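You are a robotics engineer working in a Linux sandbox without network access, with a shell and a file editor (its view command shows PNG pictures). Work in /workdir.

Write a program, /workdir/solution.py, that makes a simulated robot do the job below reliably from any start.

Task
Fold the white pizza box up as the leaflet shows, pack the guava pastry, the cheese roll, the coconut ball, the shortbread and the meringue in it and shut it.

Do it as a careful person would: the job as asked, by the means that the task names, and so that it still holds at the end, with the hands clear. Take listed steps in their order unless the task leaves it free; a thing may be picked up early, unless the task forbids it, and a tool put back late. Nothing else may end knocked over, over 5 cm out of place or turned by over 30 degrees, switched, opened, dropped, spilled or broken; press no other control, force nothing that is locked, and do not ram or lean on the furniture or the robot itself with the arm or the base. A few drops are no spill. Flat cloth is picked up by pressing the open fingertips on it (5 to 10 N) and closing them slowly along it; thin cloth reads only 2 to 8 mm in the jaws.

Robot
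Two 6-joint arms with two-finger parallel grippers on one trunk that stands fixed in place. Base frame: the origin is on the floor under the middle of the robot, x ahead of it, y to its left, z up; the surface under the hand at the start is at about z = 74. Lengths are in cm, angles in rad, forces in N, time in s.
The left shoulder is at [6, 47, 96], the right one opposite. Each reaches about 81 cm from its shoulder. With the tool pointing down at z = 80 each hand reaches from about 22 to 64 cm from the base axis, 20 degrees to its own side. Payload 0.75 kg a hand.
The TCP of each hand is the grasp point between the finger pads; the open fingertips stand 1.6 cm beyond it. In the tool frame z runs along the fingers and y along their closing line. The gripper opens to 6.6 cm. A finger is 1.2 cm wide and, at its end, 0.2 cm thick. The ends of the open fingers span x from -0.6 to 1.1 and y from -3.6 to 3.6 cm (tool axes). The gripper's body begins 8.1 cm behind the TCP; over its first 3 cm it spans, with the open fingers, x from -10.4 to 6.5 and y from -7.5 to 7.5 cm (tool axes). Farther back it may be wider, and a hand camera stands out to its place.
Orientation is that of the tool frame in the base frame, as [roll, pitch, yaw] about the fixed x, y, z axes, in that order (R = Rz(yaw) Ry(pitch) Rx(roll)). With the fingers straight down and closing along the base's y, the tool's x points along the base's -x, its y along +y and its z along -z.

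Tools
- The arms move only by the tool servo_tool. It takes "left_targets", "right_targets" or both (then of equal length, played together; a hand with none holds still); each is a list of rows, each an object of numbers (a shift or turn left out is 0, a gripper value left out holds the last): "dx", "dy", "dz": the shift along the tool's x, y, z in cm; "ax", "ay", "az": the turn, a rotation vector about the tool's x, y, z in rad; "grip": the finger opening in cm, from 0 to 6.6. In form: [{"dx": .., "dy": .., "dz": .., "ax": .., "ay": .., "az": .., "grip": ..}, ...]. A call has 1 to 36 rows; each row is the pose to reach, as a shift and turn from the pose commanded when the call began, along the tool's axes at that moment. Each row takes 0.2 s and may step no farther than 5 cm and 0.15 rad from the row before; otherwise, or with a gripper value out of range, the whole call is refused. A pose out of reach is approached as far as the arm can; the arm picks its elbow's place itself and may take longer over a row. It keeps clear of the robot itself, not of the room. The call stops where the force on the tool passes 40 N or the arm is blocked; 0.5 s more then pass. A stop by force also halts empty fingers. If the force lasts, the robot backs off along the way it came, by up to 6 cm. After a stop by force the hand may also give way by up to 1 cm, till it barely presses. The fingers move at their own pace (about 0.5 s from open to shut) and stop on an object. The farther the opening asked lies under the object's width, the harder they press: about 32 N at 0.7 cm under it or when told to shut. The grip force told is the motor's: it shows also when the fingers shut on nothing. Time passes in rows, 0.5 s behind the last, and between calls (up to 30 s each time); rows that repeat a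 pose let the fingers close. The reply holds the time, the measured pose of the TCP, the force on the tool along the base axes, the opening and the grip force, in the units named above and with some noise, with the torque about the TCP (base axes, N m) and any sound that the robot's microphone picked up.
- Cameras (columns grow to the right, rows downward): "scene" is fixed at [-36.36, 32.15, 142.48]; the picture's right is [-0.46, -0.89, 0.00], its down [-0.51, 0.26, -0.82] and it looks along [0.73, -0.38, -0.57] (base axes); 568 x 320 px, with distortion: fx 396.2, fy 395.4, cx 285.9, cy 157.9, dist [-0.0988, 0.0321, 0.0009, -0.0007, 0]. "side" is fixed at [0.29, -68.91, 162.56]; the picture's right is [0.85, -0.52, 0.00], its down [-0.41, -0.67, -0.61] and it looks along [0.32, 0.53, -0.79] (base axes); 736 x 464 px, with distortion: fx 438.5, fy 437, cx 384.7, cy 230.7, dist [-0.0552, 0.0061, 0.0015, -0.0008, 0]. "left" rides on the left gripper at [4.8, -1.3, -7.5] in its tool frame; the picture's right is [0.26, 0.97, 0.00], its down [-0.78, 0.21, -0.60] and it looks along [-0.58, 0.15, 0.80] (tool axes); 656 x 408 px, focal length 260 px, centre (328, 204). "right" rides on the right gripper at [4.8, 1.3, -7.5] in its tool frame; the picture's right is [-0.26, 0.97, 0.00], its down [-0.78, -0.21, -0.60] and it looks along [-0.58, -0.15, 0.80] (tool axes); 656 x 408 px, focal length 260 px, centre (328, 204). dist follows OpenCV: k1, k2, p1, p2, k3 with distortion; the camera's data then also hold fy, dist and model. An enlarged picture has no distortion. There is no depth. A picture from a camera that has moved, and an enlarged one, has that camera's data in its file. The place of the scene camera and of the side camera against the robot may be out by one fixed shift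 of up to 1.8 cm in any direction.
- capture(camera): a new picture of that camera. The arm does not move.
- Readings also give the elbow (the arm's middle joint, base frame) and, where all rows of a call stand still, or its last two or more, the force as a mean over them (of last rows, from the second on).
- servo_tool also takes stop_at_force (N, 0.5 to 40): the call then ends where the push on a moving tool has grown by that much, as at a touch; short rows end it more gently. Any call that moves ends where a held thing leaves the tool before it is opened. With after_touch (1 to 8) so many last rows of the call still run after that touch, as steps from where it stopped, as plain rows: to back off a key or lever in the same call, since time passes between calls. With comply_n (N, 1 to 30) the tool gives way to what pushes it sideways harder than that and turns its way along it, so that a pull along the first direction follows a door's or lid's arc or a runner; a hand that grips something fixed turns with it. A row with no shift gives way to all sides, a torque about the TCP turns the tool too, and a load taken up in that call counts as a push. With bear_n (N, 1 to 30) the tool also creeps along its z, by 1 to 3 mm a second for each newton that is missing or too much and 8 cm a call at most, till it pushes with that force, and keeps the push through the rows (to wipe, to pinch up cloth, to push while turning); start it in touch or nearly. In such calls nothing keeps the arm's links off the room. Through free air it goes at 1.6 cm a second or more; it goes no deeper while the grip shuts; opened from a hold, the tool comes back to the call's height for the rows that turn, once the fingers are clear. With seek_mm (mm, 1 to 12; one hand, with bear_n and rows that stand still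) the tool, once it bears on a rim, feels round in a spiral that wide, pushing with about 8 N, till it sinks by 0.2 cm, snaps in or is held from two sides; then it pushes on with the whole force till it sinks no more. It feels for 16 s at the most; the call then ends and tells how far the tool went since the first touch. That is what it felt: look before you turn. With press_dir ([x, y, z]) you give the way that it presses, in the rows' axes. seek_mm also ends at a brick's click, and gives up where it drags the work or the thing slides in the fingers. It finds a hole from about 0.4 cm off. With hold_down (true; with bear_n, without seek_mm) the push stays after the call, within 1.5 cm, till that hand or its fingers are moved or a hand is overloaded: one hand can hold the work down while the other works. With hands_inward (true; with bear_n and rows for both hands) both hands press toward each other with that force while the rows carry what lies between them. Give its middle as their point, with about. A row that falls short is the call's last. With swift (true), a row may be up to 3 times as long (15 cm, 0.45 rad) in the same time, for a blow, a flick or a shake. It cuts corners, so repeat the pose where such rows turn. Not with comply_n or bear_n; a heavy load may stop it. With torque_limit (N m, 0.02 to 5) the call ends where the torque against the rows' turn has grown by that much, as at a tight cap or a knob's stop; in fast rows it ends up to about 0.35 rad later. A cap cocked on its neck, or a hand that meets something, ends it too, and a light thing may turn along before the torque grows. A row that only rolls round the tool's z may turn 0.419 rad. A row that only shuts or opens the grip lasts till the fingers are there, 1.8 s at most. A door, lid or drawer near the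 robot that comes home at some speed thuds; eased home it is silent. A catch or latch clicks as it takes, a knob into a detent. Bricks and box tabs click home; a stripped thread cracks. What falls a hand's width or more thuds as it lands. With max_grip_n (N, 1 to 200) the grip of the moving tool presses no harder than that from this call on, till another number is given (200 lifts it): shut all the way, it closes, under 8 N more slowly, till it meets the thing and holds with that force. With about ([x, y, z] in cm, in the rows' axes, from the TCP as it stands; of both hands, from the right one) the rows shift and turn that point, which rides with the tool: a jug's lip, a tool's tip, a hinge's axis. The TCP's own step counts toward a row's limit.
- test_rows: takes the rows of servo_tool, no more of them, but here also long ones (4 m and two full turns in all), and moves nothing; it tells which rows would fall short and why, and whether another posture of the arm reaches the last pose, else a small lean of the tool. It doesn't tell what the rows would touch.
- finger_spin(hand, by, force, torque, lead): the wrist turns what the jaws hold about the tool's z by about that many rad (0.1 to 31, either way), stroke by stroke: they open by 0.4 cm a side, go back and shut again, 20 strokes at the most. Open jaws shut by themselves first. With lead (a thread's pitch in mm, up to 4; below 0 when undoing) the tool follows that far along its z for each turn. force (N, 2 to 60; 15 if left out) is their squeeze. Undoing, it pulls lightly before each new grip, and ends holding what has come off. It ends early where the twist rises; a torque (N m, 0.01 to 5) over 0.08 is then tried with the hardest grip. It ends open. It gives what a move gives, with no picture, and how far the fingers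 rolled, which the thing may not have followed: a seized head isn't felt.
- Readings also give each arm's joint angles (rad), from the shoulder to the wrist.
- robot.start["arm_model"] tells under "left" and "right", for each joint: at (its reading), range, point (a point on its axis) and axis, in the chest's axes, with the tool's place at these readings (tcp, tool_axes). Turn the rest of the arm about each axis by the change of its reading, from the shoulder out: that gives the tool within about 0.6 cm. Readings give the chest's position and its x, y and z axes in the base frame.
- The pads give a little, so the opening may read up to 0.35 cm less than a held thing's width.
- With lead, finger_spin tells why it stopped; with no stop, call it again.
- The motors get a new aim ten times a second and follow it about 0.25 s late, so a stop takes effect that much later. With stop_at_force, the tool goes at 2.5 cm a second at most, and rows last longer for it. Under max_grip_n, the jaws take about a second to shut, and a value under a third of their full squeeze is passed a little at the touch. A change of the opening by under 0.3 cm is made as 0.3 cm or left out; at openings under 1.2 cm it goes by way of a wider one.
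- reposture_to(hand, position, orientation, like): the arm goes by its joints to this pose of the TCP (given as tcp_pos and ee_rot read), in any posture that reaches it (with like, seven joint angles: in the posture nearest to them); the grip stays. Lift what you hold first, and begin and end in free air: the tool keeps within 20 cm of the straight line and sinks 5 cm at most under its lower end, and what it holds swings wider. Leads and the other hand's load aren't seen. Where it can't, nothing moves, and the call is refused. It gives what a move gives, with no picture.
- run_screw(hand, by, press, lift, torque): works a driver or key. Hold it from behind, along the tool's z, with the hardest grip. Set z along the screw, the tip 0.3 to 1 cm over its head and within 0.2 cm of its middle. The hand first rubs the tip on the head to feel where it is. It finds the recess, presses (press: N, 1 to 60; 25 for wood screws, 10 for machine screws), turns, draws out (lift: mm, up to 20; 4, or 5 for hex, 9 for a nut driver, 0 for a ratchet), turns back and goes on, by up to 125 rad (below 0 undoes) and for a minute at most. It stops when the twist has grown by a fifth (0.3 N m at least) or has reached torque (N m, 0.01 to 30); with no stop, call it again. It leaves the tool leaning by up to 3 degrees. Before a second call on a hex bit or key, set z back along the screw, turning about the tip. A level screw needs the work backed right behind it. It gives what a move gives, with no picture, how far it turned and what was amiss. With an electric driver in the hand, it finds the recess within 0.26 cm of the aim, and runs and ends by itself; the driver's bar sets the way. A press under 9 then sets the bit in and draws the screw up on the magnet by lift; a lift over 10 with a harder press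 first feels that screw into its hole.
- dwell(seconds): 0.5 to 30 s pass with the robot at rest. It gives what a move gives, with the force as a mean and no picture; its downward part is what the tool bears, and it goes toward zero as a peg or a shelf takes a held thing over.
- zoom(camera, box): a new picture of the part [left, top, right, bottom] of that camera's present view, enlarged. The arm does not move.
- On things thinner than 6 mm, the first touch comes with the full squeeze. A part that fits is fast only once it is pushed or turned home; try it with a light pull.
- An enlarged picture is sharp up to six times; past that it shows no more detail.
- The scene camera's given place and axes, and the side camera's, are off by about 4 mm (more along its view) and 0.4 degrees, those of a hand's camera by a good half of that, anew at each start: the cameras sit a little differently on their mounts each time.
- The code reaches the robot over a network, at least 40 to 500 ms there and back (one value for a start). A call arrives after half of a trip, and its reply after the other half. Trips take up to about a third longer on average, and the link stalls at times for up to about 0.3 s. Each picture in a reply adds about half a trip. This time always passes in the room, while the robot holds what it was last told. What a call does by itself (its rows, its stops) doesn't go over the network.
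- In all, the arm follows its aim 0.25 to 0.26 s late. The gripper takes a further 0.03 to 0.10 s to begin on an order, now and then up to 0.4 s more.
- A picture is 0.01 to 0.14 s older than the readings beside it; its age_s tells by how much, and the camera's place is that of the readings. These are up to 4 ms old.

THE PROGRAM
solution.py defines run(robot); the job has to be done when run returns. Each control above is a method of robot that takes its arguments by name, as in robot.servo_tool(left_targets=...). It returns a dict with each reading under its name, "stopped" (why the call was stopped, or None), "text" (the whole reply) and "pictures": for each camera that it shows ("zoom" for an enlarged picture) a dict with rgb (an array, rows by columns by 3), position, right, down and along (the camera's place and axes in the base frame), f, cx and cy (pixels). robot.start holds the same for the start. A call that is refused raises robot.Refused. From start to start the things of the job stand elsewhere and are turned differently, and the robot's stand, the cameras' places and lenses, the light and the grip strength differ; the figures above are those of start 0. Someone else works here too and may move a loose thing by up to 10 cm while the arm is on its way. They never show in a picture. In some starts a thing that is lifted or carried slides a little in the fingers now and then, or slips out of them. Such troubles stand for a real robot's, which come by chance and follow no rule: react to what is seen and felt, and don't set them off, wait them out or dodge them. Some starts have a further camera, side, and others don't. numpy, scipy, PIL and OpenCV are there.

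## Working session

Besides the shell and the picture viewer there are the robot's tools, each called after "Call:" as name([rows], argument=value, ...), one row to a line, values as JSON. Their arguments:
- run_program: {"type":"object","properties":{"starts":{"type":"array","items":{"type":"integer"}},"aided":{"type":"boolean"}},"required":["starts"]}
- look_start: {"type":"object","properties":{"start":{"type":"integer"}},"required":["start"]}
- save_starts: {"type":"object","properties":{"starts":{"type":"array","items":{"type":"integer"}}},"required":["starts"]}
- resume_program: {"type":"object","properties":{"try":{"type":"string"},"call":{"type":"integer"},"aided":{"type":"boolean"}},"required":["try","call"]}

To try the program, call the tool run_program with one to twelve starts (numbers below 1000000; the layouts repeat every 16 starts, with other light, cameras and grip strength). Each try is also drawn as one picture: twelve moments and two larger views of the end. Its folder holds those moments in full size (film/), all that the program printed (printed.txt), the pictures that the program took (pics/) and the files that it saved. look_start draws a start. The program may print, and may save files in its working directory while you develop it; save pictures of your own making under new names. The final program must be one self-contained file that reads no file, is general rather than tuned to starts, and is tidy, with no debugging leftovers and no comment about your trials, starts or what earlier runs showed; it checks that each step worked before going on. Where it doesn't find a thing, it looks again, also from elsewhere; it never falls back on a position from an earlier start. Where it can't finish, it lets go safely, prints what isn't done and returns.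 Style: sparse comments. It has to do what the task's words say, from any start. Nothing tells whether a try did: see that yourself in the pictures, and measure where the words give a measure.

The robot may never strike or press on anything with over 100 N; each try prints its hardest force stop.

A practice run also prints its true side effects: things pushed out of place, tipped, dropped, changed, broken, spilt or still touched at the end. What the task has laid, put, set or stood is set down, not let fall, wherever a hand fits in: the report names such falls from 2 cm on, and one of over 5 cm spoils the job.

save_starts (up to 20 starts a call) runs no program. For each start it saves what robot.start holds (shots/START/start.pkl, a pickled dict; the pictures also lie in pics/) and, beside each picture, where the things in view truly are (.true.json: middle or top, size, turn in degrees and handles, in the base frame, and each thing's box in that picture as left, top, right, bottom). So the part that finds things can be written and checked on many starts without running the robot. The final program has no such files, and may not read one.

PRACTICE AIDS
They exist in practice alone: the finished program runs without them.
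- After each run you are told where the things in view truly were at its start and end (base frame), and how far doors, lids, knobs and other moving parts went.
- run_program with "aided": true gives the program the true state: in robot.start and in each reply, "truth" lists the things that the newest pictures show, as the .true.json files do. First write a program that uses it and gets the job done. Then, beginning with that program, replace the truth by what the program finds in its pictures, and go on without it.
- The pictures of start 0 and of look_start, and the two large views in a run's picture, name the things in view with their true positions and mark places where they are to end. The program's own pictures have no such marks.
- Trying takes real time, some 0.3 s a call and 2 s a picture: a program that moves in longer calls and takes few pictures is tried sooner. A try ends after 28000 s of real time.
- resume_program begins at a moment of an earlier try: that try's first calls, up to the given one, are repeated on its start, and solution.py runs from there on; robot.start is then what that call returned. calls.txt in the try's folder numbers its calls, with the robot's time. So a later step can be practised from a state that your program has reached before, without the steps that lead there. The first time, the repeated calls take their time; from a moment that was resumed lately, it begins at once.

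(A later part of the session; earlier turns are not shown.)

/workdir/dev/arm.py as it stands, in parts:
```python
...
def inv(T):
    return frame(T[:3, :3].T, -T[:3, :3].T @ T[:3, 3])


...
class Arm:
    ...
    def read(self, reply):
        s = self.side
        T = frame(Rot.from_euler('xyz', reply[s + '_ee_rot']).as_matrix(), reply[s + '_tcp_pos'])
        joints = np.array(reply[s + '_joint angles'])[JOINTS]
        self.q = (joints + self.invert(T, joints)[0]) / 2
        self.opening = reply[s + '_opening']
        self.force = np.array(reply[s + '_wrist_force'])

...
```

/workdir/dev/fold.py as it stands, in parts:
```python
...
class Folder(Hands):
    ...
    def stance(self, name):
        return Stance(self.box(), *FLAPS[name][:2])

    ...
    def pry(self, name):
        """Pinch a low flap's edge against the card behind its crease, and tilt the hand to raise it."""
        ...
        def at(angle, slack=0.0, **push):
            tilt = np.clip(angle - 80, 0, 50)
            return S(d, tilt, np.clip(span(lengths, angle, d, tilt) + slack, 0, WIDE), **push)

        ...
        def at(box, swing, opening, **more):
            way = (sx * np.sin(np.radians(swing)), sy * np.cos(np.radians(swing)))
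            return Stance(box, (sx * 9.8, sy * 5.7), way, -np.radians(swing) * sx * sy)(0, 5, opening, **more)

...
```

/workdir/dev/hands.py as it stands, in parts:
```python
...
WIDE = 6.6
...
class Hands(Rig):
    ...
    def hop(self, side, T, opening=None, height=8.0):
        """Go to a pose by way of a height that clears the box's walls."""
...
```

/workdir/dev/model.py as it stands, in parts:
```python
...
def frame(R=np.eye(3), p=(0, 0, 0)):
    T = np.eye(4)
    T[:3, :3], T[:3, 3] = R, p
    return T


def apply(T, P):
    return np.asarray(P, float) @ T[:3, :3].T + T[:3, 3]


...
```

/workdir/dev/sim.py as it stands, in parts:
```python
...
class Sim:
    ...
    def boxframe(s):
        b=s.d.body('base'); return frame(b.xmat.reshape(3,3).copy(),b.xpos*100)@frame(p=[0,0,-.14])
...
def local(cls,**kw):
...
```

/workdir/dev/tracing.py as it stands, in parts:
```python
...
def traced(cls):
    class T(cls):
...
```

```bash
cd /workdir; cat dev/sim.py; cat exp/t3.py; cat dev/last.sh dev/util.py; nproc; free -g
```

```text
"""Local stand-in built from my own measurements; for designing motions only."""
import mujoco, pickle, copy
from arm import *
from util import truth as layout_truth
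def fmt(v): return ' '.join(f'{x:.6g}' for x in np.ravel(v))
def quat(R): q=Rot.from_matrix(R).as_quat(); return fmt(np.r_[q[3],q[:3]])
FING=[(x,y,z) for z,xs,ys in((1.6,(-.21,.8),(0,.2)),(-3.4,(-1.96,1.79),(.47,2.4)),(-5,(-2.4,2.1),(.62,3.0)),(-8,(-2.4,2.0),(.9,3.0))) for x in xs for y in ys]
class Refused(Exception): pass
class Sim:
    Refused=Refused
    def __init__(s,start=11,box=(39.5,-35,0),rest={},k=.8,mu=.62,mut=.45,muc=.45,kear=None,klid=None,extra=''):
        st=pickle.load(open(f'/workdir/shots/{start}/start.pkl','rb')); s.start=st
        s.arms={a:Arm(a,st) for a in('left','right')}
        meshes=''.join(f'<mesh name="{n}" vertex="{fmt([[x/100,y/100,z/100] for x,y in v[3] for z in(-.14,.14)])}"/>' for n,v in PANELS.items())
        meshes+=''.join(f'<mesh name="f{g}" vertex="{fmt(np.array(FING)*[1,g,1]/100)}"/>' for g in(1,-1))
        s.k={}
        def panel(n):
            par,pt,way,poly=PANELS[n]; j='<freejoint name="box"/>'
            if par:
                a=np.array(poly); on=a[abs((a-pt)@way)<.12]; ln=np.ptp(on@[way[1],-way[0]])
                s.k[n]=kk=(kear if kear and 'ear' in n else klid if klid and n in('back','lid') else k*ln/18.8)*0.573
                j=f'<joint name="{n}" pos="{fmt([pt[0]/100,pt[1]/100,0])}" axis="{way[1]} {-way[0]} 0" stiffness="{kk}" damping="{kk*.02}" armature="4e-4" frictionloss="{kk*.02}" solreffriction="0.004 1"/>'
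            pos=f'pos="{box[0]/100} {box[1]/100} 0.7414" quat="{quat(rv([0,0,np.radians(box[2])]))}"' if not par else ''
            return f'<body name="{n}" {pos}>{j}<geom name="{n}" type="mesh" mesh="{n}" density="1800" friction="{muc}" contype="1" conaffinity="3"/>'+''.join(panel(c) for c in PANELS if PANELS[c][0]==n)+'</body>'
        def armxml(a):
            A=s.arms[a]; x=''
            for i in range(6):
                K=STIFFNESS[i]/100; J=[.3,.8,.6,.1,.3,.02][i]
                x+=f'<body gravcomp="1"><inertial pos="{fmt(A.point[i]/100)}" mass=".05" diaginertia="1e-4 1e-4 1e-4"/><joint name="{a}{i}" pos="{fmt(A.point[i]/100)}" axis="{fmt(A.axis[i])}" ref="{A.at[i]}" armature="{J}" damping="{2*np.sqrt(K*J)*1.2}" frictionloss="{K*A.band[i]*.8}" solreffriction="0.004 1" solimpfriction=".99 .99 .001"/>'
            c=f'contype="2" conaffinity="7" priority="1" friction="{mu}"'
            x+=f'<body name="{a}hand" gravcomp="1" pos="{fmt(A.home[:3,3]/100)}" quat="{quat(A.home[:3,:3])}"><geom name="{a}palm" type="box" size=".0645 .075 .015" pos="0.0 0 -.096" mass=".3" {c}/><geom name="{a}cam" type="box" size=".015 .022 .015" pos=".055 0 -.085" mass=".01" {c}/><geom name="{a}back" type="box" size=".035 .035 .06" pos="0 0 -.17" mass=".01" {c}/>'
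            for g in(1,-1): x+=f'<body name="{a}f{g}" gravcomp="1"><joint name="{a}f{g}" type="slide" axis="0 {g} 0" armature=".5" damping="80" frictionloss=".5"/><geom name="{a}f{g}" type="mesh" mesh="f{g}" mass=".05" {c}/></body>'
            return x+'</body>'*7
        xml=f'''<mujoco><compiler angle="radian"/><option timestep="0.001" gravity="0 0 -1" integrator="implicitfast" cone="elliptic" impratio="10"><flag multiccd="enable"/></option>
<default><geom solref="0.004 1" solimp=".95 .99 .001"/></default><asset>{meshes}</asset><worldbody><geom name="table" type="plane" size="2 2 .1" pos="0 0 .74" priority="2" friction="{mut}" contype="4" conaffinity="3"/>
<geom name="platform" type="box" size=".15 .7 .04" pos="0.01 0 .87" contype="4" conaffinity="3"/>{extra}{panel('base')}{armxml('left')}{armxml('right')}</worldbody>
<contact>{''.join(f'<exclude body1="{a}f1" body2="{a}f-1"/>' for a in s.arms)}</contact><equality>{''.join(f'<joint joint1="{a}f1" joint2="{a}f-1" solref="0.003 1" solimp=".99 .99 .001"/>' for a in s.arms)}</equality></mujoco>'''
        s.m=m=mujoco.MjModel.from_xml_string(xml); s.d=d=mujoco.MjData(m)
        s.names=[n for n in PANELS if n!='base']; s.qa=np.array([m.joint(n).qposadr[0] for n in s.names])
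        s.peak=np.array([np.radians(rest[n]/.6+16.5) if rest.get(n) else np.radians(16.5) for n in s.names])
        d.qpos[s.qa]=[np.radians(rest.get(n,0)) for n in s.names]
        s.J={a:(np.array([m.joint(f'{a}{i}').qposadr[0] for i in range(6)]),np.array([m.joint(f'{a}{i}').dofadr[0] for i in range(6)])) for a in s.arms}
        s.G={a:(np.array([m.joint(f'{a}f{g}').qposadr[0] for g in(1,-1)]),np.array([m.joint(f'{a}f{g}').dofadr[0] for g in(1,-1)])) for a in s.arms}
        s.cmd={}; s.grip={}; s.gcur={}; s.gmax={}; s.gf={}; s.tau={}; s.T={}
        for a,A in s.arms.items():
            d.qpos[s.J[a][0]]=A.q; d.qpos[s.G[a][0]]=.033; s.cmd[a]=A.q.copy(); s.grip[a]=s.gcur[a]=6.6; s.gmax[a]=32; s.T[a]=A.chain(A.q)[0]
        s.n=0; s.frames=[]; s.touch={}; s.locked=False; s.step(100)
    def put(s,a,q):
        s.d.qpos[s.J[a][0]]=q; s.cmd[a]=q.copy(); s.T[a]=s.arms[a].chain(q)[0]
    def step(s,n,to={}):
        m,d=s.m,s.d; q0={a:s.cmd[a].copy() for a in to}
        for i in range(n//2):
            for a in s.arms:
                if a in to: s.cmd[a]=q0[a]+(to[a]-q0[a])*(2*i+2)/n
                s.tau[a]=d.qfrc_applied[s.J[a][1]]=STIFFNESS/100*(s.cmd[a]-d.qpos[s.J[a][0]])
                s.gcur[a]+=min(.026,max(-.026,s.grip[a]-s.gcur[a]))
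                s.gf[a]=f=min(32,max(-s.gmax[a],46*(s.gcur[a]-200*d.qpos[s.G[a][0][0]]))); d.qfrc_applied[s.G[a][1]]=f
            if i%5==0:
                s.peak=np.maximum(s.peak,d.qpos[s.qa])
                if not s.locked: m.qpos_spring[s.qa]=.6*(s.peak-np.radians(16.5))
            mujoco.mj_step(m,d,2)
        for c in s.contacts():
            if any(k in c[0]+c[1] for k in('palm','cam','tback','platform')) or('left' in c[0]+c[1] and 'right' in c[0]+c[1]): s.touch[c[:2]]=max(s.touch.get(c[:2],0),c[2])
        s.frames.append((d.time,d.qpos.copy()))
    def contacts(s,least=.3):
        out={}; f=np.zeros(6)
        for i in range(s.d.ncon):
            c=s.d.contact[i]; mujoco.mj_contactForce(s.m,s.d,i,f); k=(s.m.geom(c.geom1).name,s.m.geom(c.geom2).name); out[k]=out.get(k,0)+f[0]
        return [(*k,round(v,1)) for k,v in out.items() if v>least]
    def folds(s): return dict(zip(s.names,np.degrees(s.d.qpos[s.qa])))
    def boxframe(s):
        b=s.d.body('base'); return frame(b.xmat.reshape(3,3).copy(),b.xpos*100)@frame(p=[0,0,-.14])
    def wrench(s,a):
        J=s.arms[a].chain(s.d.qpos[s.J[a][0]])[1]*np.array([.01]*3+[1]*3)[:,None]; return -np.linalg.solve(J.T,s.tau[a])
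    def reply(s,stopped=None):
        r={'stopped':stopped,'text':stopped or '','clock':s.d.time,'pictures':{}}
        for a,A in s.arms.items():
            q=s.d.qpos[s.J[a][0]]; T=A.chain(q)[0]; w=s.wrench(a)
            r.update({a+'_tcp_pos':T[:3,3],a+'_ee_rot':Rot.from_matrix(T[:3,:3]).as_euler('xyz'),a+'_joint angles':np.insert(q,2,0),a+'_wrist_force':w[:3],a+'_ft_torque':w[3:],a+'_opening':round(200*s.d.qpos[s.G[a][0][0]],2),a+'_grip_force':round(max(0,-s.gf[a]),1)})
        B=s.boxframe(); r['truth']=[{'name':'white pizza box','centre':np.round(B[:3,3]+[0,0,.14],1).tolist(),'yaw':np.degrees(np.arctan2(B[1,0],B[0,0]))+180,'tilt':round(np.degrees(np.arccos(min(1,B[2,2]))))}]
        from dbg import NAMES
        f=s.folds(); r['truth']+=[{'name':'white pizza box '+k,'now':float(f[v])} for k,v in NAMES.items()]
        return r
    def dwell(s,seconds): s.step(int(seconds*1000)); return s.reply()
    def servo_tool(s,left_targets=None,right_targets=None,max_grip_n=None,**kw):
        s.n+=1; rows={a:r for a,r in(('left',left_targets),('right',right_targets)) if r}; T0={a:s.T[a] for a in rows}
        for a in rows:
            if max_grip_n: s.gmax[a]=min(32,max_grip_n)
            P=[frame()]+[frame(rv([r['ax'],r['ay'],r['az']]),[r['dx'],r['dy'],r['dz']]) for r in rows[a]]
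            for p,q in zip(P,P[1:]):
                e=gap(p,q)
                if np.linalg.norm(e[:3])>5 or np.linalg.norm(e[3:])>.15 or len(P)>37: raise Refused(str(e))
        for k in range(len(next(iter(rows.values())))):
            to={}
            for a in rows:
                r=rows[a][k]; s.T[a]=T0[a]@frame(rv([r['ax'],r['ay'],r['az']]),[r['dx'],r['dy'],r['dz']]); to[a]=s.arms[a].invert(s.T[a],s.cmd[a])[0]; s.grip[a]=r['grip']
            s.step(200,to)
            for a in rows:
                J=s.arms[a].chain(s.d.qpos[s.J[a][0]])[1]*np.array([.01]*3+[1]*3)[:,None]
                if np.linalg.norm(np.linalg.solve(J.T,s.tau[a]-(s.m.dof_damping*s.d.qvel)[s.J[a][1]])[:3])>45:
                    for b in rows: s.put(b,s.d.qpos[s.J[b][0]].copy())
                    s.step(400); return s.reply('force limit')
        s.step(400); return s.reply()
    def film(s,times,views=((0,0),),name='/workdir/v.png',centre=(0,8,5),scale=11,size=260,cols=6):
        d=mujoco.MjData(s.m); tiles=[]; ts=np.array([f[0] for f in s.frames]); B0=None
        for t in times:
            d.qpos[:]=s.frames[abs(ts-t).argmin()][1]; mujoco.mj_kinematics(s.m,d); b=d.body('base')
            if B0 is None: B0=frame(rv([0,0,np.arctan2(b.xmat[3],b.xmat[0])]),[*(b.xpos[:2]*100),74])
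            for az,el in views:
                im=np.full((size,size,3),255,np.uint8); R=rv([0,0,np.radians(az)])@rv([0,np.radians(el),0]); ex,ey=R[:,1]*-1,-R[:,2]
                px=lambda P:(np.c_[(P-centre)@ex,(P-centre)@ey]*scale*8+size*4).astype(np.int32)
                if el==0: cv2.line(im,(0,int(size/2+centre[2]*scale)),(size,int(size/2+centre[2]*scale)),(0,160,160))
                def body(n,P,col):
                    b=d.body(n); cv2.polylines(im,[cv2.convexHull(px(apply(inv(B0)@frame(b.xmat.reshape(3,3),b.xpos*100),P)))],True,col,1,cv2.LINE_AA,3)
                for n,v in PANELS.items(): body(n,[[x,y,z] for x,y in v[3] for z in(-.14,.14)],(200,120,0) if 'ear' in n else (170,170,170) if 'side' in n else (0,150,0) if 'wing' in n else (0,0,0))
                for a,col in(('right',(220,0,0)),('left',(0,0,220))):
                    for g in(1,-1): body(f'{a}f{g}',np.array(FING)*[1,g,1],col)
                    body(a+'hand',[[x,y,z] for x in(-6.45,6.45) for y in(-7.5,7.5) for z in(-11.1,-8.1)],col)
                cv2.putText(im,f'{t:.1f}',(3,12),0,.4,(0,0,0)); im[-1]=im[:,-1]=0; tiles.append(im)
        while len(tiles)%cols: tiles.append(tiles[0]*0+255)
        cv2.imwrite(name,np.vstack([np.hstack(tiles[i:i+cols]) for i in range(0,len(tiles),cols)])[...,::-1])
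def local(cls,**kw):
    import dbg
    dbg.LOG=__import__('sys').stdout; dbg.save=lambda g:None
    s=Sim(**kw); s.start=dict(s.start,**s.reply()); g=cls(s)
    from rig import BOX,FOLD,FOLDS
    def look(*a,**k):
        B=s.boxframe(); g.x[BOX]=[B[0,3],B[1,3],np.arctan2(B[1,0],B[0,0])]; f=s.folds(); g.x[FOLD]=[f[n] for n in FOLDS]; g.seen=(None,None); return True
    g.look=g.see=look; look(); g.room=np.full((170,320),50.); g.table_edge=15.; g.robot=s; return s,g
import sys; sys.path[:0]=['/workdir/dev']
import dbg,sim,time
from tracing import *
from fold import *
s,g=sim.local(traced(Folder),box=(36,-27,-12),rest={'side+':70})
g.crease('side-',66)
for n in('fear+','fear-','bear-','bear+'): log('---',n); g.tuck_ear(n); g.note('done')
g.crease('inner',58,145); print(s.touch)
cd /workdir; d=$(ls -d runs/* | tail -1); echo $d; date +%T; grep -v '^True\|^mount' $d/log.txt | cut -c1-${1:-260}
import json,glob,pickle
import numpy as np, cv2
from PIL import Image
def project(pic,P):
    d=np.asarray(P,float)-np.asarray(pic['position'])
    z=d@np.asarray(pic['along']); z=np.where(z>1e-3,z,1e-3)
    x=d@np.asarray(pic['right'])/z; y=d@np.asarray(pic['down'])/z
    if pic.get('dist') is not None:
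        k1,k2,p1,p2,k3=pic['dist']; r=np.minimum(x*x+y*y,2.5); g=1+k1*r+k2*r*r+k3*r**3
        x,y=x*g+2*p1*x*y+p2*(r+2*x*x), y*g+p1*(r+2*y*y)+2*p2*x*y
    return np.stack([pic['cx']+pic['f']*x,pic['cy']+pic.get('fy',pic['f'])*y],-1)
def truth(s):
    T={}
    for f in glob.glob(f'/workdir/shots/{s}/pics/*.true.json'):
        for t in json.load(open(f))['things']: T[t['name']]=t
    return T
def start(s): return pickle.load(open(f'/workdir/shots/{s}/start.pkl','rb'))
def loadpic(base):
    p=json.load(open(base+'.json')); p={k:(np.array(v) if isinstance(v,list) else v) for k,v in p.items()}
    p['rgb']=np.array(Image.open(base+'.png').convert('RGB')); return p
def boxpose(T):
    b=T['white pizza box']; 
    return np.array(b['centre'][:2]),np.radians(b['yaw']-180)
def rectify(pic,c,th,xr,yr,res,z=74.3,off=-0.5):
    # picture: columns = -Y (box), rows = -X (box)
    X,Y=np.meshgrid(np.arange(xr[1],xr[0],-res),np.arange(yr[1],yr[0],-res),indexing='ij')
    P=np.stack([c[0]+X*np.cos(th)-Y*np.sin(th),c[1]+X*np.sin(th)+Y*np.cos(th),X*0+z],-1)
    uv=(project(pic,P)+off).astype(np.float32)
    return cv2.remap(pic['rgb'],uv[...,0],uv[...,1],cv2.INTER_CUBIC)
2
               total        used        free      shared  buff/cache   available
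Mem:               3           0           3           0           0           3
Swap:              0           0           0
```

```bash
cd /workdir; sed -n '/--- inner/,$p' runs/029_start11/log.txt | cut -c1-230 | head -40; echo ======; sed -n '/--- inner/,$p' runs/029_start8/log.txt | cut -c1-230 | head -70
```

```text
--- inner
   ok r #82 n128 s0.93 u2 at(42.2 -28.5 -1.1) off(-0.5 -0.1 -1.1) 
press     #83 t175 r (0.1 19.6 -0.1) (0.2 13.1 0.2) e(0.1 0.5 -0.1) F(9 13 23) w6.52/0 box(42.8 -28.4 0.0 0.0 0.0) fear+=62 fear-=63 side+=65 side-=68 bear+=66
close     #84 t176 r (-0.1 19.3 -0.1) (-0.0 12.8 0.2) e(-0.0 0.3 -0.1) F(6 11 14) w6.48/13 box(42.6 -28.7 0.0 0.0 0.0) fear+=62 fear-=63 side+=65 side-=68 bear+=66
tilt      #85 t178 r (-0.3 17.5 2.2) (-0.3 12.3 0.3) e(-0.3 -0.1 -0.2) F(2 9 15) w5.47/10 box(42.6 -30.0 1.0 0.1 0.0) inner=13 top=13 fear+=62 fear-=63 side+=65 side-=68 bear+=65
tilt      #86 t180 r (-0.2 14.4 2.6) (-0.2 12.2 0.3) e(-0.2 -0.3 -0.8) F(5 8 15) w3.13/0 box(42.6 -30.3 1.0 0.1 0.0) fear+=62 fear-=63 side+=65 side-=68 bear+=65
up        #87 t183 r (-0.0 18.6 7.1) (0.0 12.1 7.1) e(-0.0 0.0 -0.2) F(-1 -1 -4) w6.59/0 box(42.4 -30.5 1.0 0.1 0.0) fear+=62 fear-=63 side+=65 side-=68 bear+=65
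   NO r #88 n31 s0.12 u0 at(41.7 -28.5 -0.5) off(-0.7 2.0 -1.5) top=8!1 inner=8!-0
   ok r #88 n90 s0.81 u1 at(41.7 -30.7 0.1) off(-0.7 -0.2 -0.9) top=4!1 inner=5!-0
press     #89 t187 r (0.0 19.8 0.1) (0.0 13.2 0.2) e(0.0 -0.3 -0.1) F(2 4 24) w6.59/0 box(42.4 -30.5 1.0 0.1 0.0) fear+=62 fear-=63 side+=65 side-=68
close     #90 t188 r (0.0 19.6 0.1) (-0.0 13.2 0.2) e(0.0 -0.1 -0.1) F(7 7 14) w6.41/11 box(42.4 -30.5 1.0 0.1 0.0) fear+=62 fear-=63 side+=65 side-=68
tilt      #91 t190 r (0.0 16.7 1.6) (-0.0 12.8 0.3) e(-0.0 -1.1 -0.5) F(-0 2 13) w4.14/0 box(42.6 -30.8 2.0 0.1 0.0) fear+=62 fear-=63 side+=65 side-=68 bear+=65
up        #92 t193 r (0.1 19.6 7.4) (0.2 13.0 7.4) e(0.1 -0.0 0.1) F(1 1 -4) w6.59/0 box(42.5 -31.1 1.0 0.1 0.0) fear+=62 fear-=63 side+=65 side-=68 bear+=65
   ok r #93 n116 s0.93 u2 at(41.9 -31.2 0.9) off(-0.6 -0.1 -0.1) top=-0 inner=1
press     #94 t196 r (-0.2 19.8 -0.0) (-0.1 13.3 0.2) e(-0.1 0.7 -0.0) F(6 11 23) w6.44/0 box(42.5 -31.1 1.0 0.0 0.0) fear+=62 fear-=63 side+=65 side-=68
close     #95 t197 r (-0.2 19.4 -0.0) (-0.2 13.1 0.2) e(-0.2 0.5 -0.0) F(6 11 16) w6.26/12 box(42.4 -31.3 1.0 0.0 0.0) fear+=62 fear-=63 side+=65 side-=68
tilt      #96 t200 r (-0.3 16.1 1.7) (-0.3 12.2 0.3) e(-0.3 -0.8 -0.4) F(2 4 14) w4.14/0 box(42.4 -32.8 2.0 0.1 0.0) fear+=62 fear-=63 side+=65 side-=68 bear+=65
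up        #97 t202 r (-0.0 18.5 7.2) (-0.1 12.0 7.1) e(-0.0 -0.1 -0.1) F(1 0 -5) w6.59/0 box(42.4 -33.2 1.0 0.1 0.0) fear+=62 fear-=63 side+=65 side-=68 bear+=65
   NO r #98 n35 s0.17 u0 at(41.7 -31.0 1.1) off(-0.7 2.2 0.1) top=-0 inner=-0
   ok r #98 n102 s0.92 u1 at(41.7 -33.5 0.7) off(-0.7 -0.3 -0.3) top=0 inner=1
press     #99 t207 r (-0.3 19.7 -0.1) (-0.2 13.3 0.2) e(-0.2 0.6 -0.1) F(6 12 22) w6.44/0 box(42.4 -33.2 1.0 0.0 0.0) fear+=62 fear-=63 side+=65 side-=68
close     #100 t208 r (-0.2 19.5 -0.0) (-0.2 13.1 0.2) e(-0.2 0.6 -0.0) F(6 10 14) w6.41/14 box(42.3 -33.4 1.0 0.0 0.0) fear+=62 fear-=63 side+=65 side-=68
tilt      #101 t210 r (-0.4 16.3 1.8) (-0.4 12.1 0.3) e(-0.4 -0.7 -0.4) F(1 5 13) w4.39/0 box(42.2 -35.0 2.0 0.0 0.0) fear+=62 fear-=63 side+=65 side-=68 bear+=65
up        #102 t213 r (-0.1 18.7 7.3) (-0.1 12.1 7.3) e(-0.1 0.0 0.0) F(1 -0 -4) w6.59/0 box(42.3 -35.3 2.0 0.1 0.0) fear+=62 fear-=63 side+=65 side-=68 bear+=65 bear-=62
   NO r #103 n38 s0.18 u0 at(41.6 -33.4 1.3) off(-0.7 1.9 -0.7) top=-1 inner=0 fear-=64
   ok r #103 n105 s0.92 u0 at(41.6 -35.6 0.9) off(-0.7 -0.3 -1.1) top=0 inner=0 fear-=64
press     #104 t217 r (-0.2 19.7 -0.0) (-0.1 13.1 0.2) e(-0.1 0.6 -0.0) F(6 11 22) w6.52/0 box(42.3 -35.3 2.0 0.0 0.0) fear+=62 fear-=63 side+=65 side-=68 bear+=65
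close     #105 t218 r (-0.2 19.6 -0.0) (-0.1 13.2 0.2) e(-0.2 0.6 -0.0) F(5 9 14) w6.44/14 box(42.2 -35.4 1.0 0.1 0.0) fear+=62 fear-=63 side+=65 side-=68 bear+=65
tilt      #106 t220 r (-0.4 16.2 1.7) (-0.4 12.2 0.3) e(-0.4 -0.7 -0.4) F(2 6 14) w4.28/0 box(42.2 -37.3 2.0 0.0 0.0) fear+=62 fear-=63 side+=65 side-=68 bear+=65
up        #107 t223 r (0.1 18.6 7.3) (0.1 12.0 7.3) e(0.1 -0.0 0.0) F(-0 -1 -4) w6.55/0 box(42.2 -37.7 2.0 0.1 0.0) fear+=62 fear-=63 side+=65 side-=68 bear+=65 bear-=61
   NO r #108 n42 s0.19 u0 at(41.5 -35.7 1.3) off(-0.7 2.0 -0.7) top=-2 inner=-0 fear-=64
   ok r #108 n101 s0.92 u2 at(41.5 -38.0 1.1) off(-0.7 -0.3 -0.9) top=0 inner=1 fear-=64
press     #109 t227 r (-0.2 19.7 -0.1) (-0.1 13.3 0.2) e(-0.2 0.6 -0.1) F(4 10 22) w6.44/0 box(42.2 -37.7 2.0 0.0 0.0) fear+=62 fear-=63 side+=65 side-=68 bear+=65
close     #110 t228 r (-0.2 19.6 0.0) (-0.2 13.2 0.2) e(-0.2 0.7 -0.0) F(7 9 16) w6.37/11 box(42.1 -37.7 2.0 0.0 0.0) fear+=62 fear-=63 side+=65 side-=68 bear+=65
tilt      #111 t231 r (-0.4 16.4 1.8) (-0.4 12.2 0.3) e(-0.4 -0.6 -0.4) F(1 4 12) w4.43/0 box(42.2 -39.5 3.0 0.1 0.0) fear+=62 fear-=63 side+=65 side-=68 bear+=65
up        #112 t233 r (-0.0 18.6 7.4) (-0.0 12.1 7.4) e(-0.0 0.0 0.1) F(-1 -0 -4) w6.59/0 box(42.2 -39.8 2.0 0.1 0.0) fear+=62 fear-=63 side+=65 side-=68 bear+=65 bear-=61
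   NO r #113 n41 s0.18 u0 at(41.5 -37.9 1.9) off(-0.7 1.9 -0.1) top=-1 inner=0 side-=67 fear-=64 bear-=62
   ok r #113 n103 s0.92 u2 at(41.5 -40.2 1.5) off(-0.7 -0.4 -0.5) top=0 inner=1 side-=67 fear-=64 bear-=62
press     #114 t238 r (-0.1 19.9 -0.0) (-0.1 13.4 0.2) e(-0.1 0.8 -0.0) F(6 11 23) w6.44/0 box(42.2 -39.8 2.0 0.0 0.0) fear+=62 fear-=63 side+=65 side-=68 bear+=65
close     #115 t238 r (-0.2 19.6 0.0) (-0.1 13.4 0.3) e(-0.1 0.8 0.0) F(6 9 17) w6.23/12 box(42.1 -39.9 2.0 0.0 0.0) fear+=62 fear-=63 side+=65 side-=68 bear+=65
======
--- inner
   ok r #87 n114 s0.88 u0 at(44.7 -28.7 -2.6) off(-0.8 0.4 0.4) 
press     #88 t201 r (0.0 19.7 -0.1) (0.0 13.1 0.2) e(0.0 0.6 -0.1) F(9 14 26) w6.53/0 box(45.5 -29.1 -3.0 0.0 0.0) fear+=62 fear-=65 side+=64 side-=68
close     #89 t202 r (-0.1 19.3 -0.1) (-0.1 12.8 0.2) e(-0.1 0.3 -0.1) F(6 11 17) w6.46/12 box(45.3 -29.4 -3.0 0.1 0.0) fear+=62 fear-=65 side+=64 side-=68
tilt      #90 t204 r (-0.3 17.9 2.4) (-0.2 12.0 0.3) e(-0.3 -0.0 -0.1) F(3 9 20) w6.26/11 box(45.3 -30.2 -2.0 0.0 0.0) inner=15 top=15 fear+=62 fear-=65 side+=64 side-=68 bear+=66
tilt      #91 t207 r (-0.5 15.7 4.0) (-0.4 12.5 0.4) e(-0.4 0.3 -0.3) F(6 8 21) w4.89/9 box(45.2 -31.1 -1.0 0.1 0.0) inner=11 top=41 fear+=62 fear-=65 side+=64 side-=68 bear+=66
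up        #92 t211 r (-0.1 18.6 6.9) (-0.0 12.0 7.0) e(-0.0 -0.1 -0.3) F(1 -0 -4) w6.58/0 box(45.1 -31.4 -2.0 0.1 0.0) top=16 fear+=62 fear-=65 side+=64 side-=68 bear+=66
   NO r #93 n22 s0.12 u0 at(44.4 -28.8 -2.6) off(-0.7 2.6 -0.6) top=7!16 inner=7!-0
   NO r #93 n87 s0.10 u3 at(53.0 -23.9 -7.7) off(7.9 7.5 -5.7) top=11!16 inner=11!-0
   ok r #95 n556 s0.96 u1 at(44.2 -30.7 -1.0) off(-0.9 0.7 1.0) top=8!16 inner=8!-0
   ok r #97 n118 s0.89 u0 at(44.3 -31.0 -1.2) off(-0.8 0.4 0.8) top=9!16 inner=7!-0
press     #98 t224 r (0.2 19.8 0.0) (0.2 13.2 0.2) e(0.2 -0.2 -0.1) F(4 7 27) w6.53/0 box(45.1 -31.4 -2.0 0.0 0.0) top=16 fear+=62 fear-=65 side+=64 side-=68 bear+=66
close     #99 t225 r (0.2 19.3 0.1) (0.1 13.2 0.2) e(0.2 -0.1 -0.1) F(6 8 16) w6.12/8 box(45.1 -31.4 -2.0 0.0 0.0) top=16 fear+=62 fear-=65 side+=64 side-=68 bear+=66
tilt      #100 t227 r (0.2 18.7 2.2) (0.2 13.4 0.3) e(0.2 -0.1 -0.1) F(4 7 16) w5.55/8 box(45.1 -31.5 -1.0 0.0 0.0) inner=7 top=35 fear+=62 fear-=65 side+=64 side-=68 bear+=66
tilt      #101 t229 r (0.1 16.7 3.9) (0.1 13.6 0.4) e(0.1 0.2 -0.1) F(6 7 19) w4.65/8 box(45.1 -32.3 0.0 0.0 0.0) inner=15 top=53 fear+=62 fear-=65 side+=64 side-=68 bear+=66
up        #102 t233 r (-0.1 20.0 6.9) (-0.1 13.4 7.0) e(-0.1 0.0 -0.3) F(-0 1 -4) w6.60/0 box(45.0 -32.5 0.0 0.1 0.0) top=21 fear+=62 fear-=65 side+=64 side-=68 bear+=66
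   ok r #103 n96 s0.88 u2 at(44.2 -32.0 -0.1) off(-0.8 0.5 -0.1) top=12!21 inner=10!-1
press     #104 t236 r (0.0 19.5 0.0) (-0.0 13.0 0.2) e(-0.0 -0.2 -0.1) F(-2 0 25) w6.53/0 box(45.0 -32.5 0.0 0.1 0.0) top=21 fear+=62 fear-=65 side+=64 side-=68
close     #105 t238 r (0.0 19.0 0.1) (-0.0 13.0 0.2) e(0.0 -0.2 -0.1) F(1 5 17) w6.09/8 box(45.0 -32.5 0.0 0.1 0.0) top=21 fear+=62 fear-=65 side+=64 side-=68 bear+=66
tilt      #106 t240 r (-0.0 18.2 2.1) (-0.0 13.2 0.3) e(-0.0 -0.2 -0.1) F(2 6 13) w5.32/5 box(45.0 -32.7 0.0 0.1 0.0) inner=7 top=41 fear+=62 fear-=65 side+=64 side-=68 bear+=66
tilt      #107 t242 r (-0.1 16.3 3.7) (-0.0 13.3 0.4) e(-0.0 0.1 -0.1) F(3 6 20) w4.43/8 box(45.1 -33.5 1.0 0.0 0.0) inner=13 top=60 fear+=62 fear-=65 side+=64 side-=68 bear+=66
up        #108 t246 r (0.0 19.8 7.1) (0.1 13.2 7.1) e(0.0 0.0 -0.2) F(-0 -1 -4) w6.60/0 box(45.1 -33.6 1.0 0.1 0.0) top=28 fear+=62 fear-=65 side+=64 side-=68 bear+=66
   ok r #109 n99 s0.88 u2 at(44.3 -33.1 0.8) off(-0.8 0.5 -0.2) top=16!28 inner=13!0
press     #110 t250 r (0.1 19.2 0.1) (0.0 12.6 0.2) e(0.0 -0.3 -0.1) F(0 4 25) w6.55/0 box(45.1 -33.6 1.0 0.1 0.0) top=28 fear+=62 fear-=65 side+=64 side-=68 bear+=66
close     #111 t251 r (0.0 18.1 0.1) (-0.0 12.6 0.2) e(0.0 -0.5 -0.1) F(4 5 15) w5.50/4 box(45.1 -33.6 1.0 0.1 0.0) inner=3 top=37 fear+=62 fear-=65 side+=64 side-=68 bear+=66
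tilt      #112 t253 r (0.1 15.9 1.4) (0.1 12.6 0.3) e(0.1 -1.1 -0.4) F(3 3 13) w3.49/0 box(45.1 -33.6 1.0 0.1 0.0) inner=11 top=75 fear+=62 fear-=65 side+=64 side-=68 bear+=66
up        #113 t256 r (-0.0 19.4 7.2) (-0.0 12.8 7.2) e(-0.0 -0.0 -0.1) F(3 2 -3) w6.60/0 box(45.0 -33.8 0.0 0.1 0.0) top=36 fear+=62 fear-=65 side+=64 side-=68 bear+=66
   ok r #114 n105 s0.87 u2 at(44.0 -33.4 0.7) off(-1.0 0.4 0.7) top=21!36 inner=19!1
sweep 2.1 145 #115 t263 r (0.2 13.1 1.7) (0.2 12.0 0.4) e(0.2 -0.3 -0.1) F(6 5 19) w1.72/0 box(45.0 -33.8 1.0 0.1 0.0) inner=7 top=130 fear-=82 fear+=82 side-=68 side+=64 bear+=66
up        #116 t268 r (0.1 18.9 7.3) (0.1 12.3 7.3) e(0.1 -0.1 0.0) F(1 1 -4) w6.58/0 box(45.0 -34.2 1.0 0.1 0.0) top=70 fear+=63 fear-=66 side+=64 side-=68 bear+=65
   ok r #117 n179 s0.86 u1 at(44.2 -33.7 0.9) off(-0.8 0.5 -0.1) top=38!70 inner=36!1
done      #117 t268 r (-0.0 19.2 7.3) (-0.1 12.7 7.3) e(0.1 -0.1 0.0) F(1 1 -4) w6.58/0 box(45.0 -34.2 1.0 0.1 0.0) top=70 fear+=63 fear-=66 side+=64 side-=68 bear+=65
end 08:03:23 523 cpu 16
```

```bash
cd /workdir; ls runs/029_start11 runs/029_start11/film | head -40 | tr '\n' ' '; ls runs/; ls start0/pics
```

```text
runs/029_start11: calls.txt ck_10.pkl ck_100.pkl ck_101.pkl ck_102.pkl ck_104.pkl ck_105.pkl ck_106.pkl ck_107.pkl ck_109.pkl ck_110.pkl ck_111.pkl ck_112.pkl ck_114.pkl ck_115.pkl ck_116.pkl ck_117.pkl ck_119.pkl ck_12.pkl ck_120.pkl ck_121.pkl ck_122.pkl ck_15.pkl ck_16.pkl ck_17.pkl ck_18.pkl ck_19.pkl ck_21.pkl ck_22.pkl ck_23.pkl ck_24.pkl ck_25.pkl ck_27.pkl ck_28.pkl ck_29.pkl ck_30.pkl ck_31.pkl ck_33.pkl ck_34.pkl 002_start2
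003_start6
004_start14
005_start11
005_start4
006_start1
007_start11
008_start11
009_start11
010_start11
011_start11
012_start11
013_start11
014_start11
015_start11
016_start11
017_start11
018_start11
019_start11
020_start11
021_start11
022_start11
023_start11
024_start11
025_start11
026_start11
027_start11
028_start16
028_start19
028_start29
028_start30
029_start11
029_start13
029_start8
000_left.json
000_left.png
000_right.json
000_right.png
000_scene.json
000_scene.png
000_side.json
000_side.png
```

```bash
cd /workdir
python - <<'E'
import re
p='/workdir/dev/sim.py'; s=open(p).read()
s=s.replace("if not s.locked: m.qpos_spring[s.qa]=.6*(s.peak-np.radians(16.5))",
"m.qpos_spring[s.qa]=.6*(s.peak-np.radians(16.5)); m.jnt_stiffness[s.ji]=s.k0*(1-s.soft*np.clip((s.peak-np.radians(16.5))/np.radians(15),0,1))")
s=s.replace("        s.peak=np.array(","        s.ji=np.array([m.joint(n).id for n in s.names]); s.k0=m.jnt_stiffness[s.ji].copy(); s.soft=soft; s.hook=None\n        s.peak=np.array(")
s=s.replace("klid=None,extra=''","klid=None,extra='',soft=.5")
s=s.replace("            mujoco.mj_step(m,d,2)\n","            mujoco.mj_step(m,d,2)\n            if s.hook and i%50==49: s.hook(s)\n")
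s=s.replace("    def folds(s):","""    def forces(s,geom):
        B=s.boxframe(); f=np.zeros(6); out={}
        for i in range(s.d.ncon):
            c=s.d.contact[i]; n=(s.m.geom(c.geom1).name,s.m.geom(c.geom2).name)
            if geom in n:
                mujoco.mj_contactForce(s.m,s.d,i,f); w=B[:3,:3].T@(c.frame.reshape(3,3).T@f[:3])*(1 if n[0]==geom else -1); o=n[1] if n[0]==geom else n[0]
                if f[0]>.05: e=out.setdefault(o,[np.zeros(3),np.zeros(3),0,np.zeros(3)]); e[0]+=w; e[1]+=apply(inv(B),c.pos*100)*f[0]; e[2]+=f[0]; e[3]+=B[:3,:3].T@c.frame[:3]*(1 if n[0]==geom else -1)*f[0]
        return {o:(e[0],e[1]/e[2],e[3]/e[2]) for o,e in out.items()}
    def folds(s):""")
open(p,'w').write(s)
E
cat > exp/t4.py <<'E'
import sys; sys.path[:0]=['/workdir/dev']
import dbg,sim,time
from tracing import *
from fold import *
s,g=sim.local(traced(Folder),box=(41,-29,0),rest={'side+':66,'side-':66,'fear+':62,'fear-':62,'bear+':62,'bear-':62})
g.hop('right',g.stance('inner')(1.8,0,WIDE,lift=7)[0],WIDE)
def hook(s):
    f=s.folds(); o=''
    for n in('rightf1','rightf-1'):
        for k,(F,p,nn) in s.forces(n).items(): o+=f' |{n[5:]}>{k} F({F[1]:.1f} {F[2]:.1f}) at({p[1]:.2f} {p[2]:.2f}) n{np.degrees(np.arctan2(nn[2],-nn[1])):.0f}'
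    if o: print(f'  {s.d.time:.1f} y{s.boxframe()[1,3]:.2f} {f["front"]:.0f} {f["top"]:.0f} {f["inner"]:.0f}',o)
s.hook=hook
g.pry('inner')
E
time python exp/t4.py 2>&1 | cut -c1-200
```

```text
  3.2 y-29.00 -0 -0 0  |f1>inner F(2.0 -13.1) at(15.51 0.28) n-90
  3.3 y-29.00 -0 -0 0  |f1>inner F(2.3 -13.6) at(15.51 0.28) n-90
  3.4 y-29.00 0 -0 0  |f1>inner F(-2.5 -7.4) at(15.51 0.28) n-90
  3.5 y-29.15 -0 -0 0  |f1>inner F(-3.6 -5.9) at(15.47 0.28) n-90
  3.6 y-29.54 -0 -0 0  |f1>inner F(-5.5 -15.7) at(15.43 0.28) n-90
  3.7 y-29.58 -0 -0 0  |f1>inner F(-3.5 -16.4) at(15.42 0.27) n-90
  3.8 y-29.58 -0 -0 0  |f1>inner F(-3.5 -19.1) at(15.42 0.27) n-90
  3.9 y-29.58 0 -0 0  |f1>inner F(-3.2 -23.4) at(15.42 0.27) n-90
  4.0 y-29.58 0 -0 0  |f1>inner F(-3.2 -26.2) at(15.42 0.27) n-90
  4.1 y-29.58 -0 -0 0  |f1>inner F(-3.6 -27.7) at(15.41 0.27) n-90
  4.2 y-29.58 0 -0 0  |f1>inner F(-3.7 -28.3) at(15.41 0.27) n-90
  4.3 y-29.58 -0 -0 0  |f1>inner F(-4.0 -27.3) at(15.41 0.27) n-90
  4.4 y-29.58 0 -0 0  |f1>inner F(-4.1 -27.2) at(15.41 0.27) n-90
  4.5 y-29.58 -0 -0 0  |f1>inner F(-5.0 -24.9) at(15.40 0.27) n-90
  4.6 y-29.58 -0 -0 0  |f1>inner F(-4.3 -26.5) at(15.40 0.27) n-90
  4.7 y-29.59 -0 -0 0  |f1>inner F(-4.3 -25.9) at(15.40 0.27) n-90
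press     #2 t5 r (-0.0 14.6 0.3) (-0.1 8.0 0.4) e(-0.1 0.7 0.2) F(8 12 24) w6.64/2 box(41.0 -29.6 0.1 0.0 0.0) side+=66 side-=66 fear+=62 fear-=62 bear+=62 bear-=62
  4.8 y-29.91 0 -0 0  |f1>inner F(-8.2 -13.9) at(15.34 0.28) n-90
  4.9 y-30.06 -0 -0 0  |f1>top F(-4.8 -7.9) at(15.14 0.28) n-89 |f1>inner F(-1.9 -10.8) at(15.33 0.28) n-90
  5.0 y-30.06 -0 -0 0  |f1>top F(-3.5 -5.8) at(15.14 0.28) n-89 |f1>inner F(-3.7 -11.7) at(15.33 0.28) n-90
  5.1 y-30.06 -0 -0 0  |f1>top F(-3.9 -6.4) at(15.14 0.28) n-89 |f1>inner F(-3.0 -12.0) at(15.33 0.28) n-90
  5.2 y-30.06 -0 -0 0  |f1>top F(-5.0 -9.2) at(15.14 0.28) n-89 |f1>inner F(-1.6 -10.6) at(15.32 0.27) n-90
  5.3 y-30.06 -0 -0 0  |f1>top F(-3.8 -6.2) at(15.14 0.28) n-89 |f1>inner F(-3.3 -11.7) at(15.32 0.27) n-90
  5.4 y-30.06 -0 -0 0  |f1>top F(-4.9 -8.4) at(15.14 0.28) n-89 |f1>inner F(-1.9 -10.2) at(15.32 0.28) n-90
  5.5 y-30.06 -0 -0 0  |f1>top F(-4.7 -8.4) at(15.14 0.28) n-89 |f1>inner F(-2.1 -10.1) at(15.32 0.27) n-90
close     #3 t6 r (-0.2 14.1 0.3) (-0.2 8.9 0.4) e(-0.2 1.0 0.2) F(11 16 16) w5.17/3 box(40.9 -30.1 0.2 0.0 0.0) side+=66 side-=66 fear+=62 fear-=62 bear+=62 bear-=62
  5.6 y-30.43 -0 -0 0  |f1>top F(-4.2 -11.1) at(15.14 0.28) n-89 |f1>inner F(-4.7 -13.7) at(15.24 0.28) n-90
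  5.7 y-30.54 -0 -0 0  |f1>top F(-6.8 -15.5) at(15.07 0.28) n-90 |f1>inner F(-2.6 -6.1) at(15.21 0.28) n-90
  5.8 y-30.59 0 0 0  |f-1>front F(-12.9 -28.6) at(10.63 0.28) n-90
  5.9 y-30.68 0 0 0  |f-1>front F(-5.1 -8.4) at(10.61 0.28) n-90
  6.0 y-30.76 0 0 0  |f-1>front F(-9.5 -20.7) at(10.59 0.28) n-90
  6.1 y-30.82 0 0 0  |f-1>front F(-4.0 -6.6) at(10.57 0.28) n-90
  6.2 y-30.90 0 0 0  |f-1>front F(-10.6 -18.5) at(10.55 0.28) n-90
  6.3 y-30.99 0 0 -0  |f-1>front F(-11.0 -26.1) at(10.53 0.28) n-90
  6.4 y-31.08 0 0 -0  |f-1>front F(-4.1 -6.7) at(10.51 0.28) n-90
  6.5 y-31.17 0 0 -0  |f-1>front F(-2.0 -3.3) at(10.49 0.28) n-90
  6.6 y-31.29 0 0 -0  |f-1>front F(-8.4 -18.2) at(10.46 0.28) n-90
  6.7 y-31.40 0 0 -0  |f-1>front F(-9.9 -18.3) at(10.43 0.28) n-90
  6.8 y-31.55 0 0 -0  |f-1>front F(-9.6 -20.4) at(10.41 0.28) n-90
  6.9 y-31.68 0 0 -0  |f-1>front F(-4.7 -7.6) at(10.38 0.28) n-90
  7.0 y-31.74 0 0 -0  |f-1>front F(-7.9 -17.0) at(10.37 0.28) n-90
  7.1 y-31.77 0 0 -0  |f-1>front F(-8.1 -17.7) at(10.36 0.28) n-90
  7.2 y-31.78 0 0 -0  |f-1>front F(-7.7 -16.9) at(10.35 0.28) n-90
  7.3 y-31.79 0 0 -0  |f-1>front F(-7.8 -17.3) at(10.35 0.28) n-90
tilt      #4 t7 r (-0.5 10.6 1.4) (-0.5 7.8 0.3) e(-0.5 0.1 -0.3) F(10 14 14) w3.03/0 box(40.8 -31.8 0.7 0.0 0.0) side+=66 side-=66 fear+=62 fear-=62 bear+=62 bear-=62
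  7.4 y-31.91 0 0 -0  |f-1>front F(-9.4 -21.7) at(10.33 0.28) n-90
  7.5 y-32.10 0 0 -0  |f-1>front F(-2.5 -4.1) at(10.30 0.28) n-90
  7.6 y-32.32 0 0 -0  |f-1>front F(-5.1 -11.4) at(10.26 0.28) n-90
  7.7 y-32.35 0 0 -0  |f-1>front F(-3.0 -7.7) at(10.25 0.28) n-90
  7.8 y-32.57 0 0 -0  |f-1>front F(-3.6 -6.0) at(10.20 0.28) n-90
  7.9 y-32.61 0 0 -0  |f-1>front F(-0.4 -15.8) at(10.19 0.28) n-90
  8.0 y-32.67 0 0 -0  |f-1>front F(-5.9 -12.5) at(10.18 0.28) n-90
  8.1 y-32.68 0 0 -0  |f-1>front F(-0.8 -13.0) at(10.17 0.28) n-90
  8.2 y-32.68 0 0 -0  |f-1>front F(0.2 -4.4) at(10.17 0.28) n-90
real	0m2.887s
user	0m2.367s
sys	0m0.230s
```

```bash
cd /workdir; sed -i 's/        return self.folds\[name\] + (self.folds\[.top.\] if name == .inner. else 0)/        return max(0.0, self.folds[name] + (self.folds["top"] if name == "inner" else 0))/' dev/fold.py; python exp/t4.py 2>&1 | cut -c1-200 | awk 'NR%2==0 || /^[a-z]/'
```

```text
  3.6 y-29.02 0 -0 -0  |f1>table F(-7.3 -16.4) at(19.92 -0.00) n-90
  3.8 y-29.09 0 0 -0  |f1>table F(-3.3 -16.4) at(19.92 -0.00) n-90
  4.0 y-29.09 0 0 -0  |f1>table F(-2.7 -21.7) at(19.92 -0.00) n-90 |f1>inner F(-0.5 -0.3) at(19.72 0.01) n0
  4.2 y-29.09 -0 0 0  |f1>inner F(-4.3 0.3) at(19.72 0.02) n-0 |f-1>front F(-3.2 -25.6) at(13.10 0.28) n-90
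  4.4 y-29.09 -0 0 -0  |f1>inner F(-4.4 0.1) at(19.72 0.02) n-0 |f-1>front F(-3.0 -25.2) at(13.10 0.28) n-90
  4.6 y-29.09 -0 0 -0  |f1>inner F(-4.5 0.1) at(19.72 0.02) n-0 |f-1>front F(-2.9 -25.2) at(13.10 0.28) n-90
press     #2 t5 r (-0.1 19.6 0.0) (-0.1 13.0 0.3) e(-0.1 0.5 0.0) F(13 18 22) w6.63/1 box(41.0 -29.1 0.0 0.0 0.0) side+=66 side-=66 fear+=62 fear-=62 bear+=62 bear-=62
  4.9 y-29.10 -0 0 0  |f1>inner F(-15.4 -0.6) at(19.72 0.04) n-0 |f-1>front F(9.0 -14.6) at(13.10 0.28) n-90
  5.1 y-29.15 -0 0 0  |f1>inner F(-16.4 0.5) at(19.72 0.05) n-0 |f-1>front F(8.8 -18.0) at(13.11 0.28) n-90
  5.3 y-29.16 -0 0 0  |f1>inner F(-16.3 0.4) at(19.72 0.05) n-0 |f-1>front F(8.9 -17.7) at(13.12 0.28) n-90
  5.5 y-29.16 -0 0 0  |f1>inner F(-16.3 0.4) at(19.72 0.05) n-0 |f-1>front F(8.9 -17.6) at(13.12 0.28) n-90
close     #3 t6 r (-0.1 19.6 0.0) (-0.1 13.0 0.3) e(-0.1 0.5 0.0) F(13 19 15) w6.60/13 box(41.0 -29.2 0.1 0.0 0.0) side+=66 side-=66 fear+=62 fear-=62 bear+=62 bear-=62
  5.6 y-29.16 -0 1 0  |f1>inner F(-15.9 0.5) at(19.72 0.11) n-1 |f-1>front F(9.2 -21.2) at(13.13 0.28) n-90
  5.8 y-29.17 -0 3 3  |f1>inner F(-17.2 -0.5) at(19.70 0.54) n-6 |f-1>front F(8.8 -20.3) at(12.93 0.28) n-90
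  6.0 y-29.19 -0 6 6  |f1>inner F(-19.1 -2.0) at(19.64 1.02) n-12 |f-1>front F(9.9 -19.5) at(12.94 0.28) n-90
  6.2 y-29.28 -0 9 9  |f1>inner F(-18.4 -3.0) at(19.54 1.49) n-17 |f-1>front F(9.4 -17.1) at(12.97 0.28) n-90
  6.4 y-29.50 -0 11 12  |f1>inner F(-15.6 -1.1) at(19.38 1.96) n-23 |f-1>front F(6.5 -10.4) at(13.19 0.28) n-90
  6.6 y-30.47 -0 11 12  |f1>inner F(-27.0 -7.8) at(19.36 1.99) n-23 |f-1>front F(15.1 -25.8) at(14.39 0.27) n-90
  6.8 y-30.80 -0 10 13  |f1>inner F(-18.0 -4.3) at(19.36 2.01) n-23 |f-1>top F(9.4 -13.4) at(14.60 0.30) n-100
  7.0 y-30.86 -0 10 13  |f1>inner F(-16.8 -4.4) at(19.36 2.01) n-23 |f-1>top F(8.6 -13.9) at(14.62 0.31) n-100
tilt      #4 t7 r (-0.5 17.5 2.0) (-0.4 12.9 0.4) e(-0.5 0.2 -0.2) F(10 16 15) w4.82/10 box(40.9 -30.9 1.0 0.0 0.0) top=10 inner=13 side+=66 side-=66 fear+=62 fear-=62 bear+=62 bear-=62
  7.3 y-30.87 -0 10 15  |f1>inner F(-15.7 -3.5) at(19.30 2.15) n-25 |f-1>top F(7.9 -15.0) at(14.63 0.31) n-100
  7.5 y-30.90 -0 11 17  |f1>inner F(-16.2 -4.9) at(19.18 2.40) n-28 |f-1>top F(7.7 -15.0) at(14.63 0.32) n-101
  7.7 y-30.95 -0 12 21  |f1>inner F(-15.6 -5.7) at(18.98 2.75) n-33 |f-1>top F(7.7 -12.5) at(14.64 0.32) n-102
  7.9 y-31.07 -0 9 29  |f1>inner F(-15.1 -8.0) at(18.70 3.12) n-39 |f-1>top F(7.0 -10.6) at(14.68 0.32) n-99
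  8.1 y-31.07 -0 5 40  |f1>inner F(-16.0 -11.7) at(18.37 3.44) n-45 |f-1>top F(6.6 -8.7) at(14.70 0.30) n-95
  8.3 y-31.37 -0 4 44  |f1>inner F(-14.4 -10.8) at(18.24 3.55) n-47 |f-1>top F(0.2 -5.0) at(15.07 0.32) n-94 |f-1>inner F(6.3 -1.9) at(15.21 0.46) n-137
  8.5 y-31.37 -0 3 47  |f1>inner F(-15.2 -12.3) at(18.09 3.68) n-50 |f-1>top F(-1.2 -2.7) at(15.07 0.31) n-93 |f-1>inner F(7.5 -4.6) at(15.20 0.46) n-140
  8.7 y-31.38 -0 3 47  |f1>inner F(-13.9 -11.2) at(18.07 3.69) n-50 |f-1>top F(-0.3 -2.3) at(15.07 0.31) n-93 |f-1>inner F(6.4 -5.4) at(15.20 0.46) n-140
  8.9 y-31.38 -0 3 48  |f1>inner F(-16.0 -13.4) at(18.07 3.68) n-50 |f-1>top F(-0.2 -2.4) at(15.07 0.30) n-92 |f-1>inner F(6.5 -4.7) at(15.20 0.45) n-140
tilt      #5 t9 r (-0.6 15.7 3.7) (-0.6 12.8 0.5) e(-0.6 0.9 0.1) F(5 11 25) w4.32/9 box(40.9 -31.4 1.4 0.0 0.0) top=3 inner=48 side+=66 side-=66 fear+=62 fear-=62 bear+=62 bear-=62
  9.0 y-31.39 -0 1 49  |f1>inner F(-16.0 -13.4) at(18.11 3.63) n-49 |f-1>top F(-0.3 -4.4) at(15.07 0.29) n-91 |f-1>inner F(6.1 -4.5) at(15.20 0.44) n-139
  9.2 y-31.42 -0 0 44  |f1>inner F(-10.7 -7.0) at(18.44 3.31) n-44 |f-1>inner F(3.3 -9.5) at(15.23 0.42) n-134
  9.4 y-31.51 -0 -0 23  |f-1>top F(-5.5 -12.1) at(15.07 0.28) n-90
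  9.6 y-31.61 -0 -0 18  |f-1>top F(-2.8 -4.6) at(15.05 0.28) n-90
  9.8 y-31.66 -0 -0 18  |f-1>top F(-3.9 -13.7) at(15.03 0.28) n-90
  10.0 y-31.70 -0 -0 18  |f-1>top F(-3.7 -13.4) at(15.02 0.28) n-90
  10.2 y-31.76 -0 -0 18  |f-1>top F(-3.5 -12.7) at(15.01 0.28) n-90
  10.4 y-31.83 -0 -0 18  |f-1>top F(-2.0 -5.7) at(14.99 0.28) n-90 |f-1>inner F(-1.1 -6.2) at(15.19 0.30) n-108
  10.6 y-31.83 0 -0 18  |f-1>inner F(-1.2 -5.5) at(15.18 0.30) n-108
```

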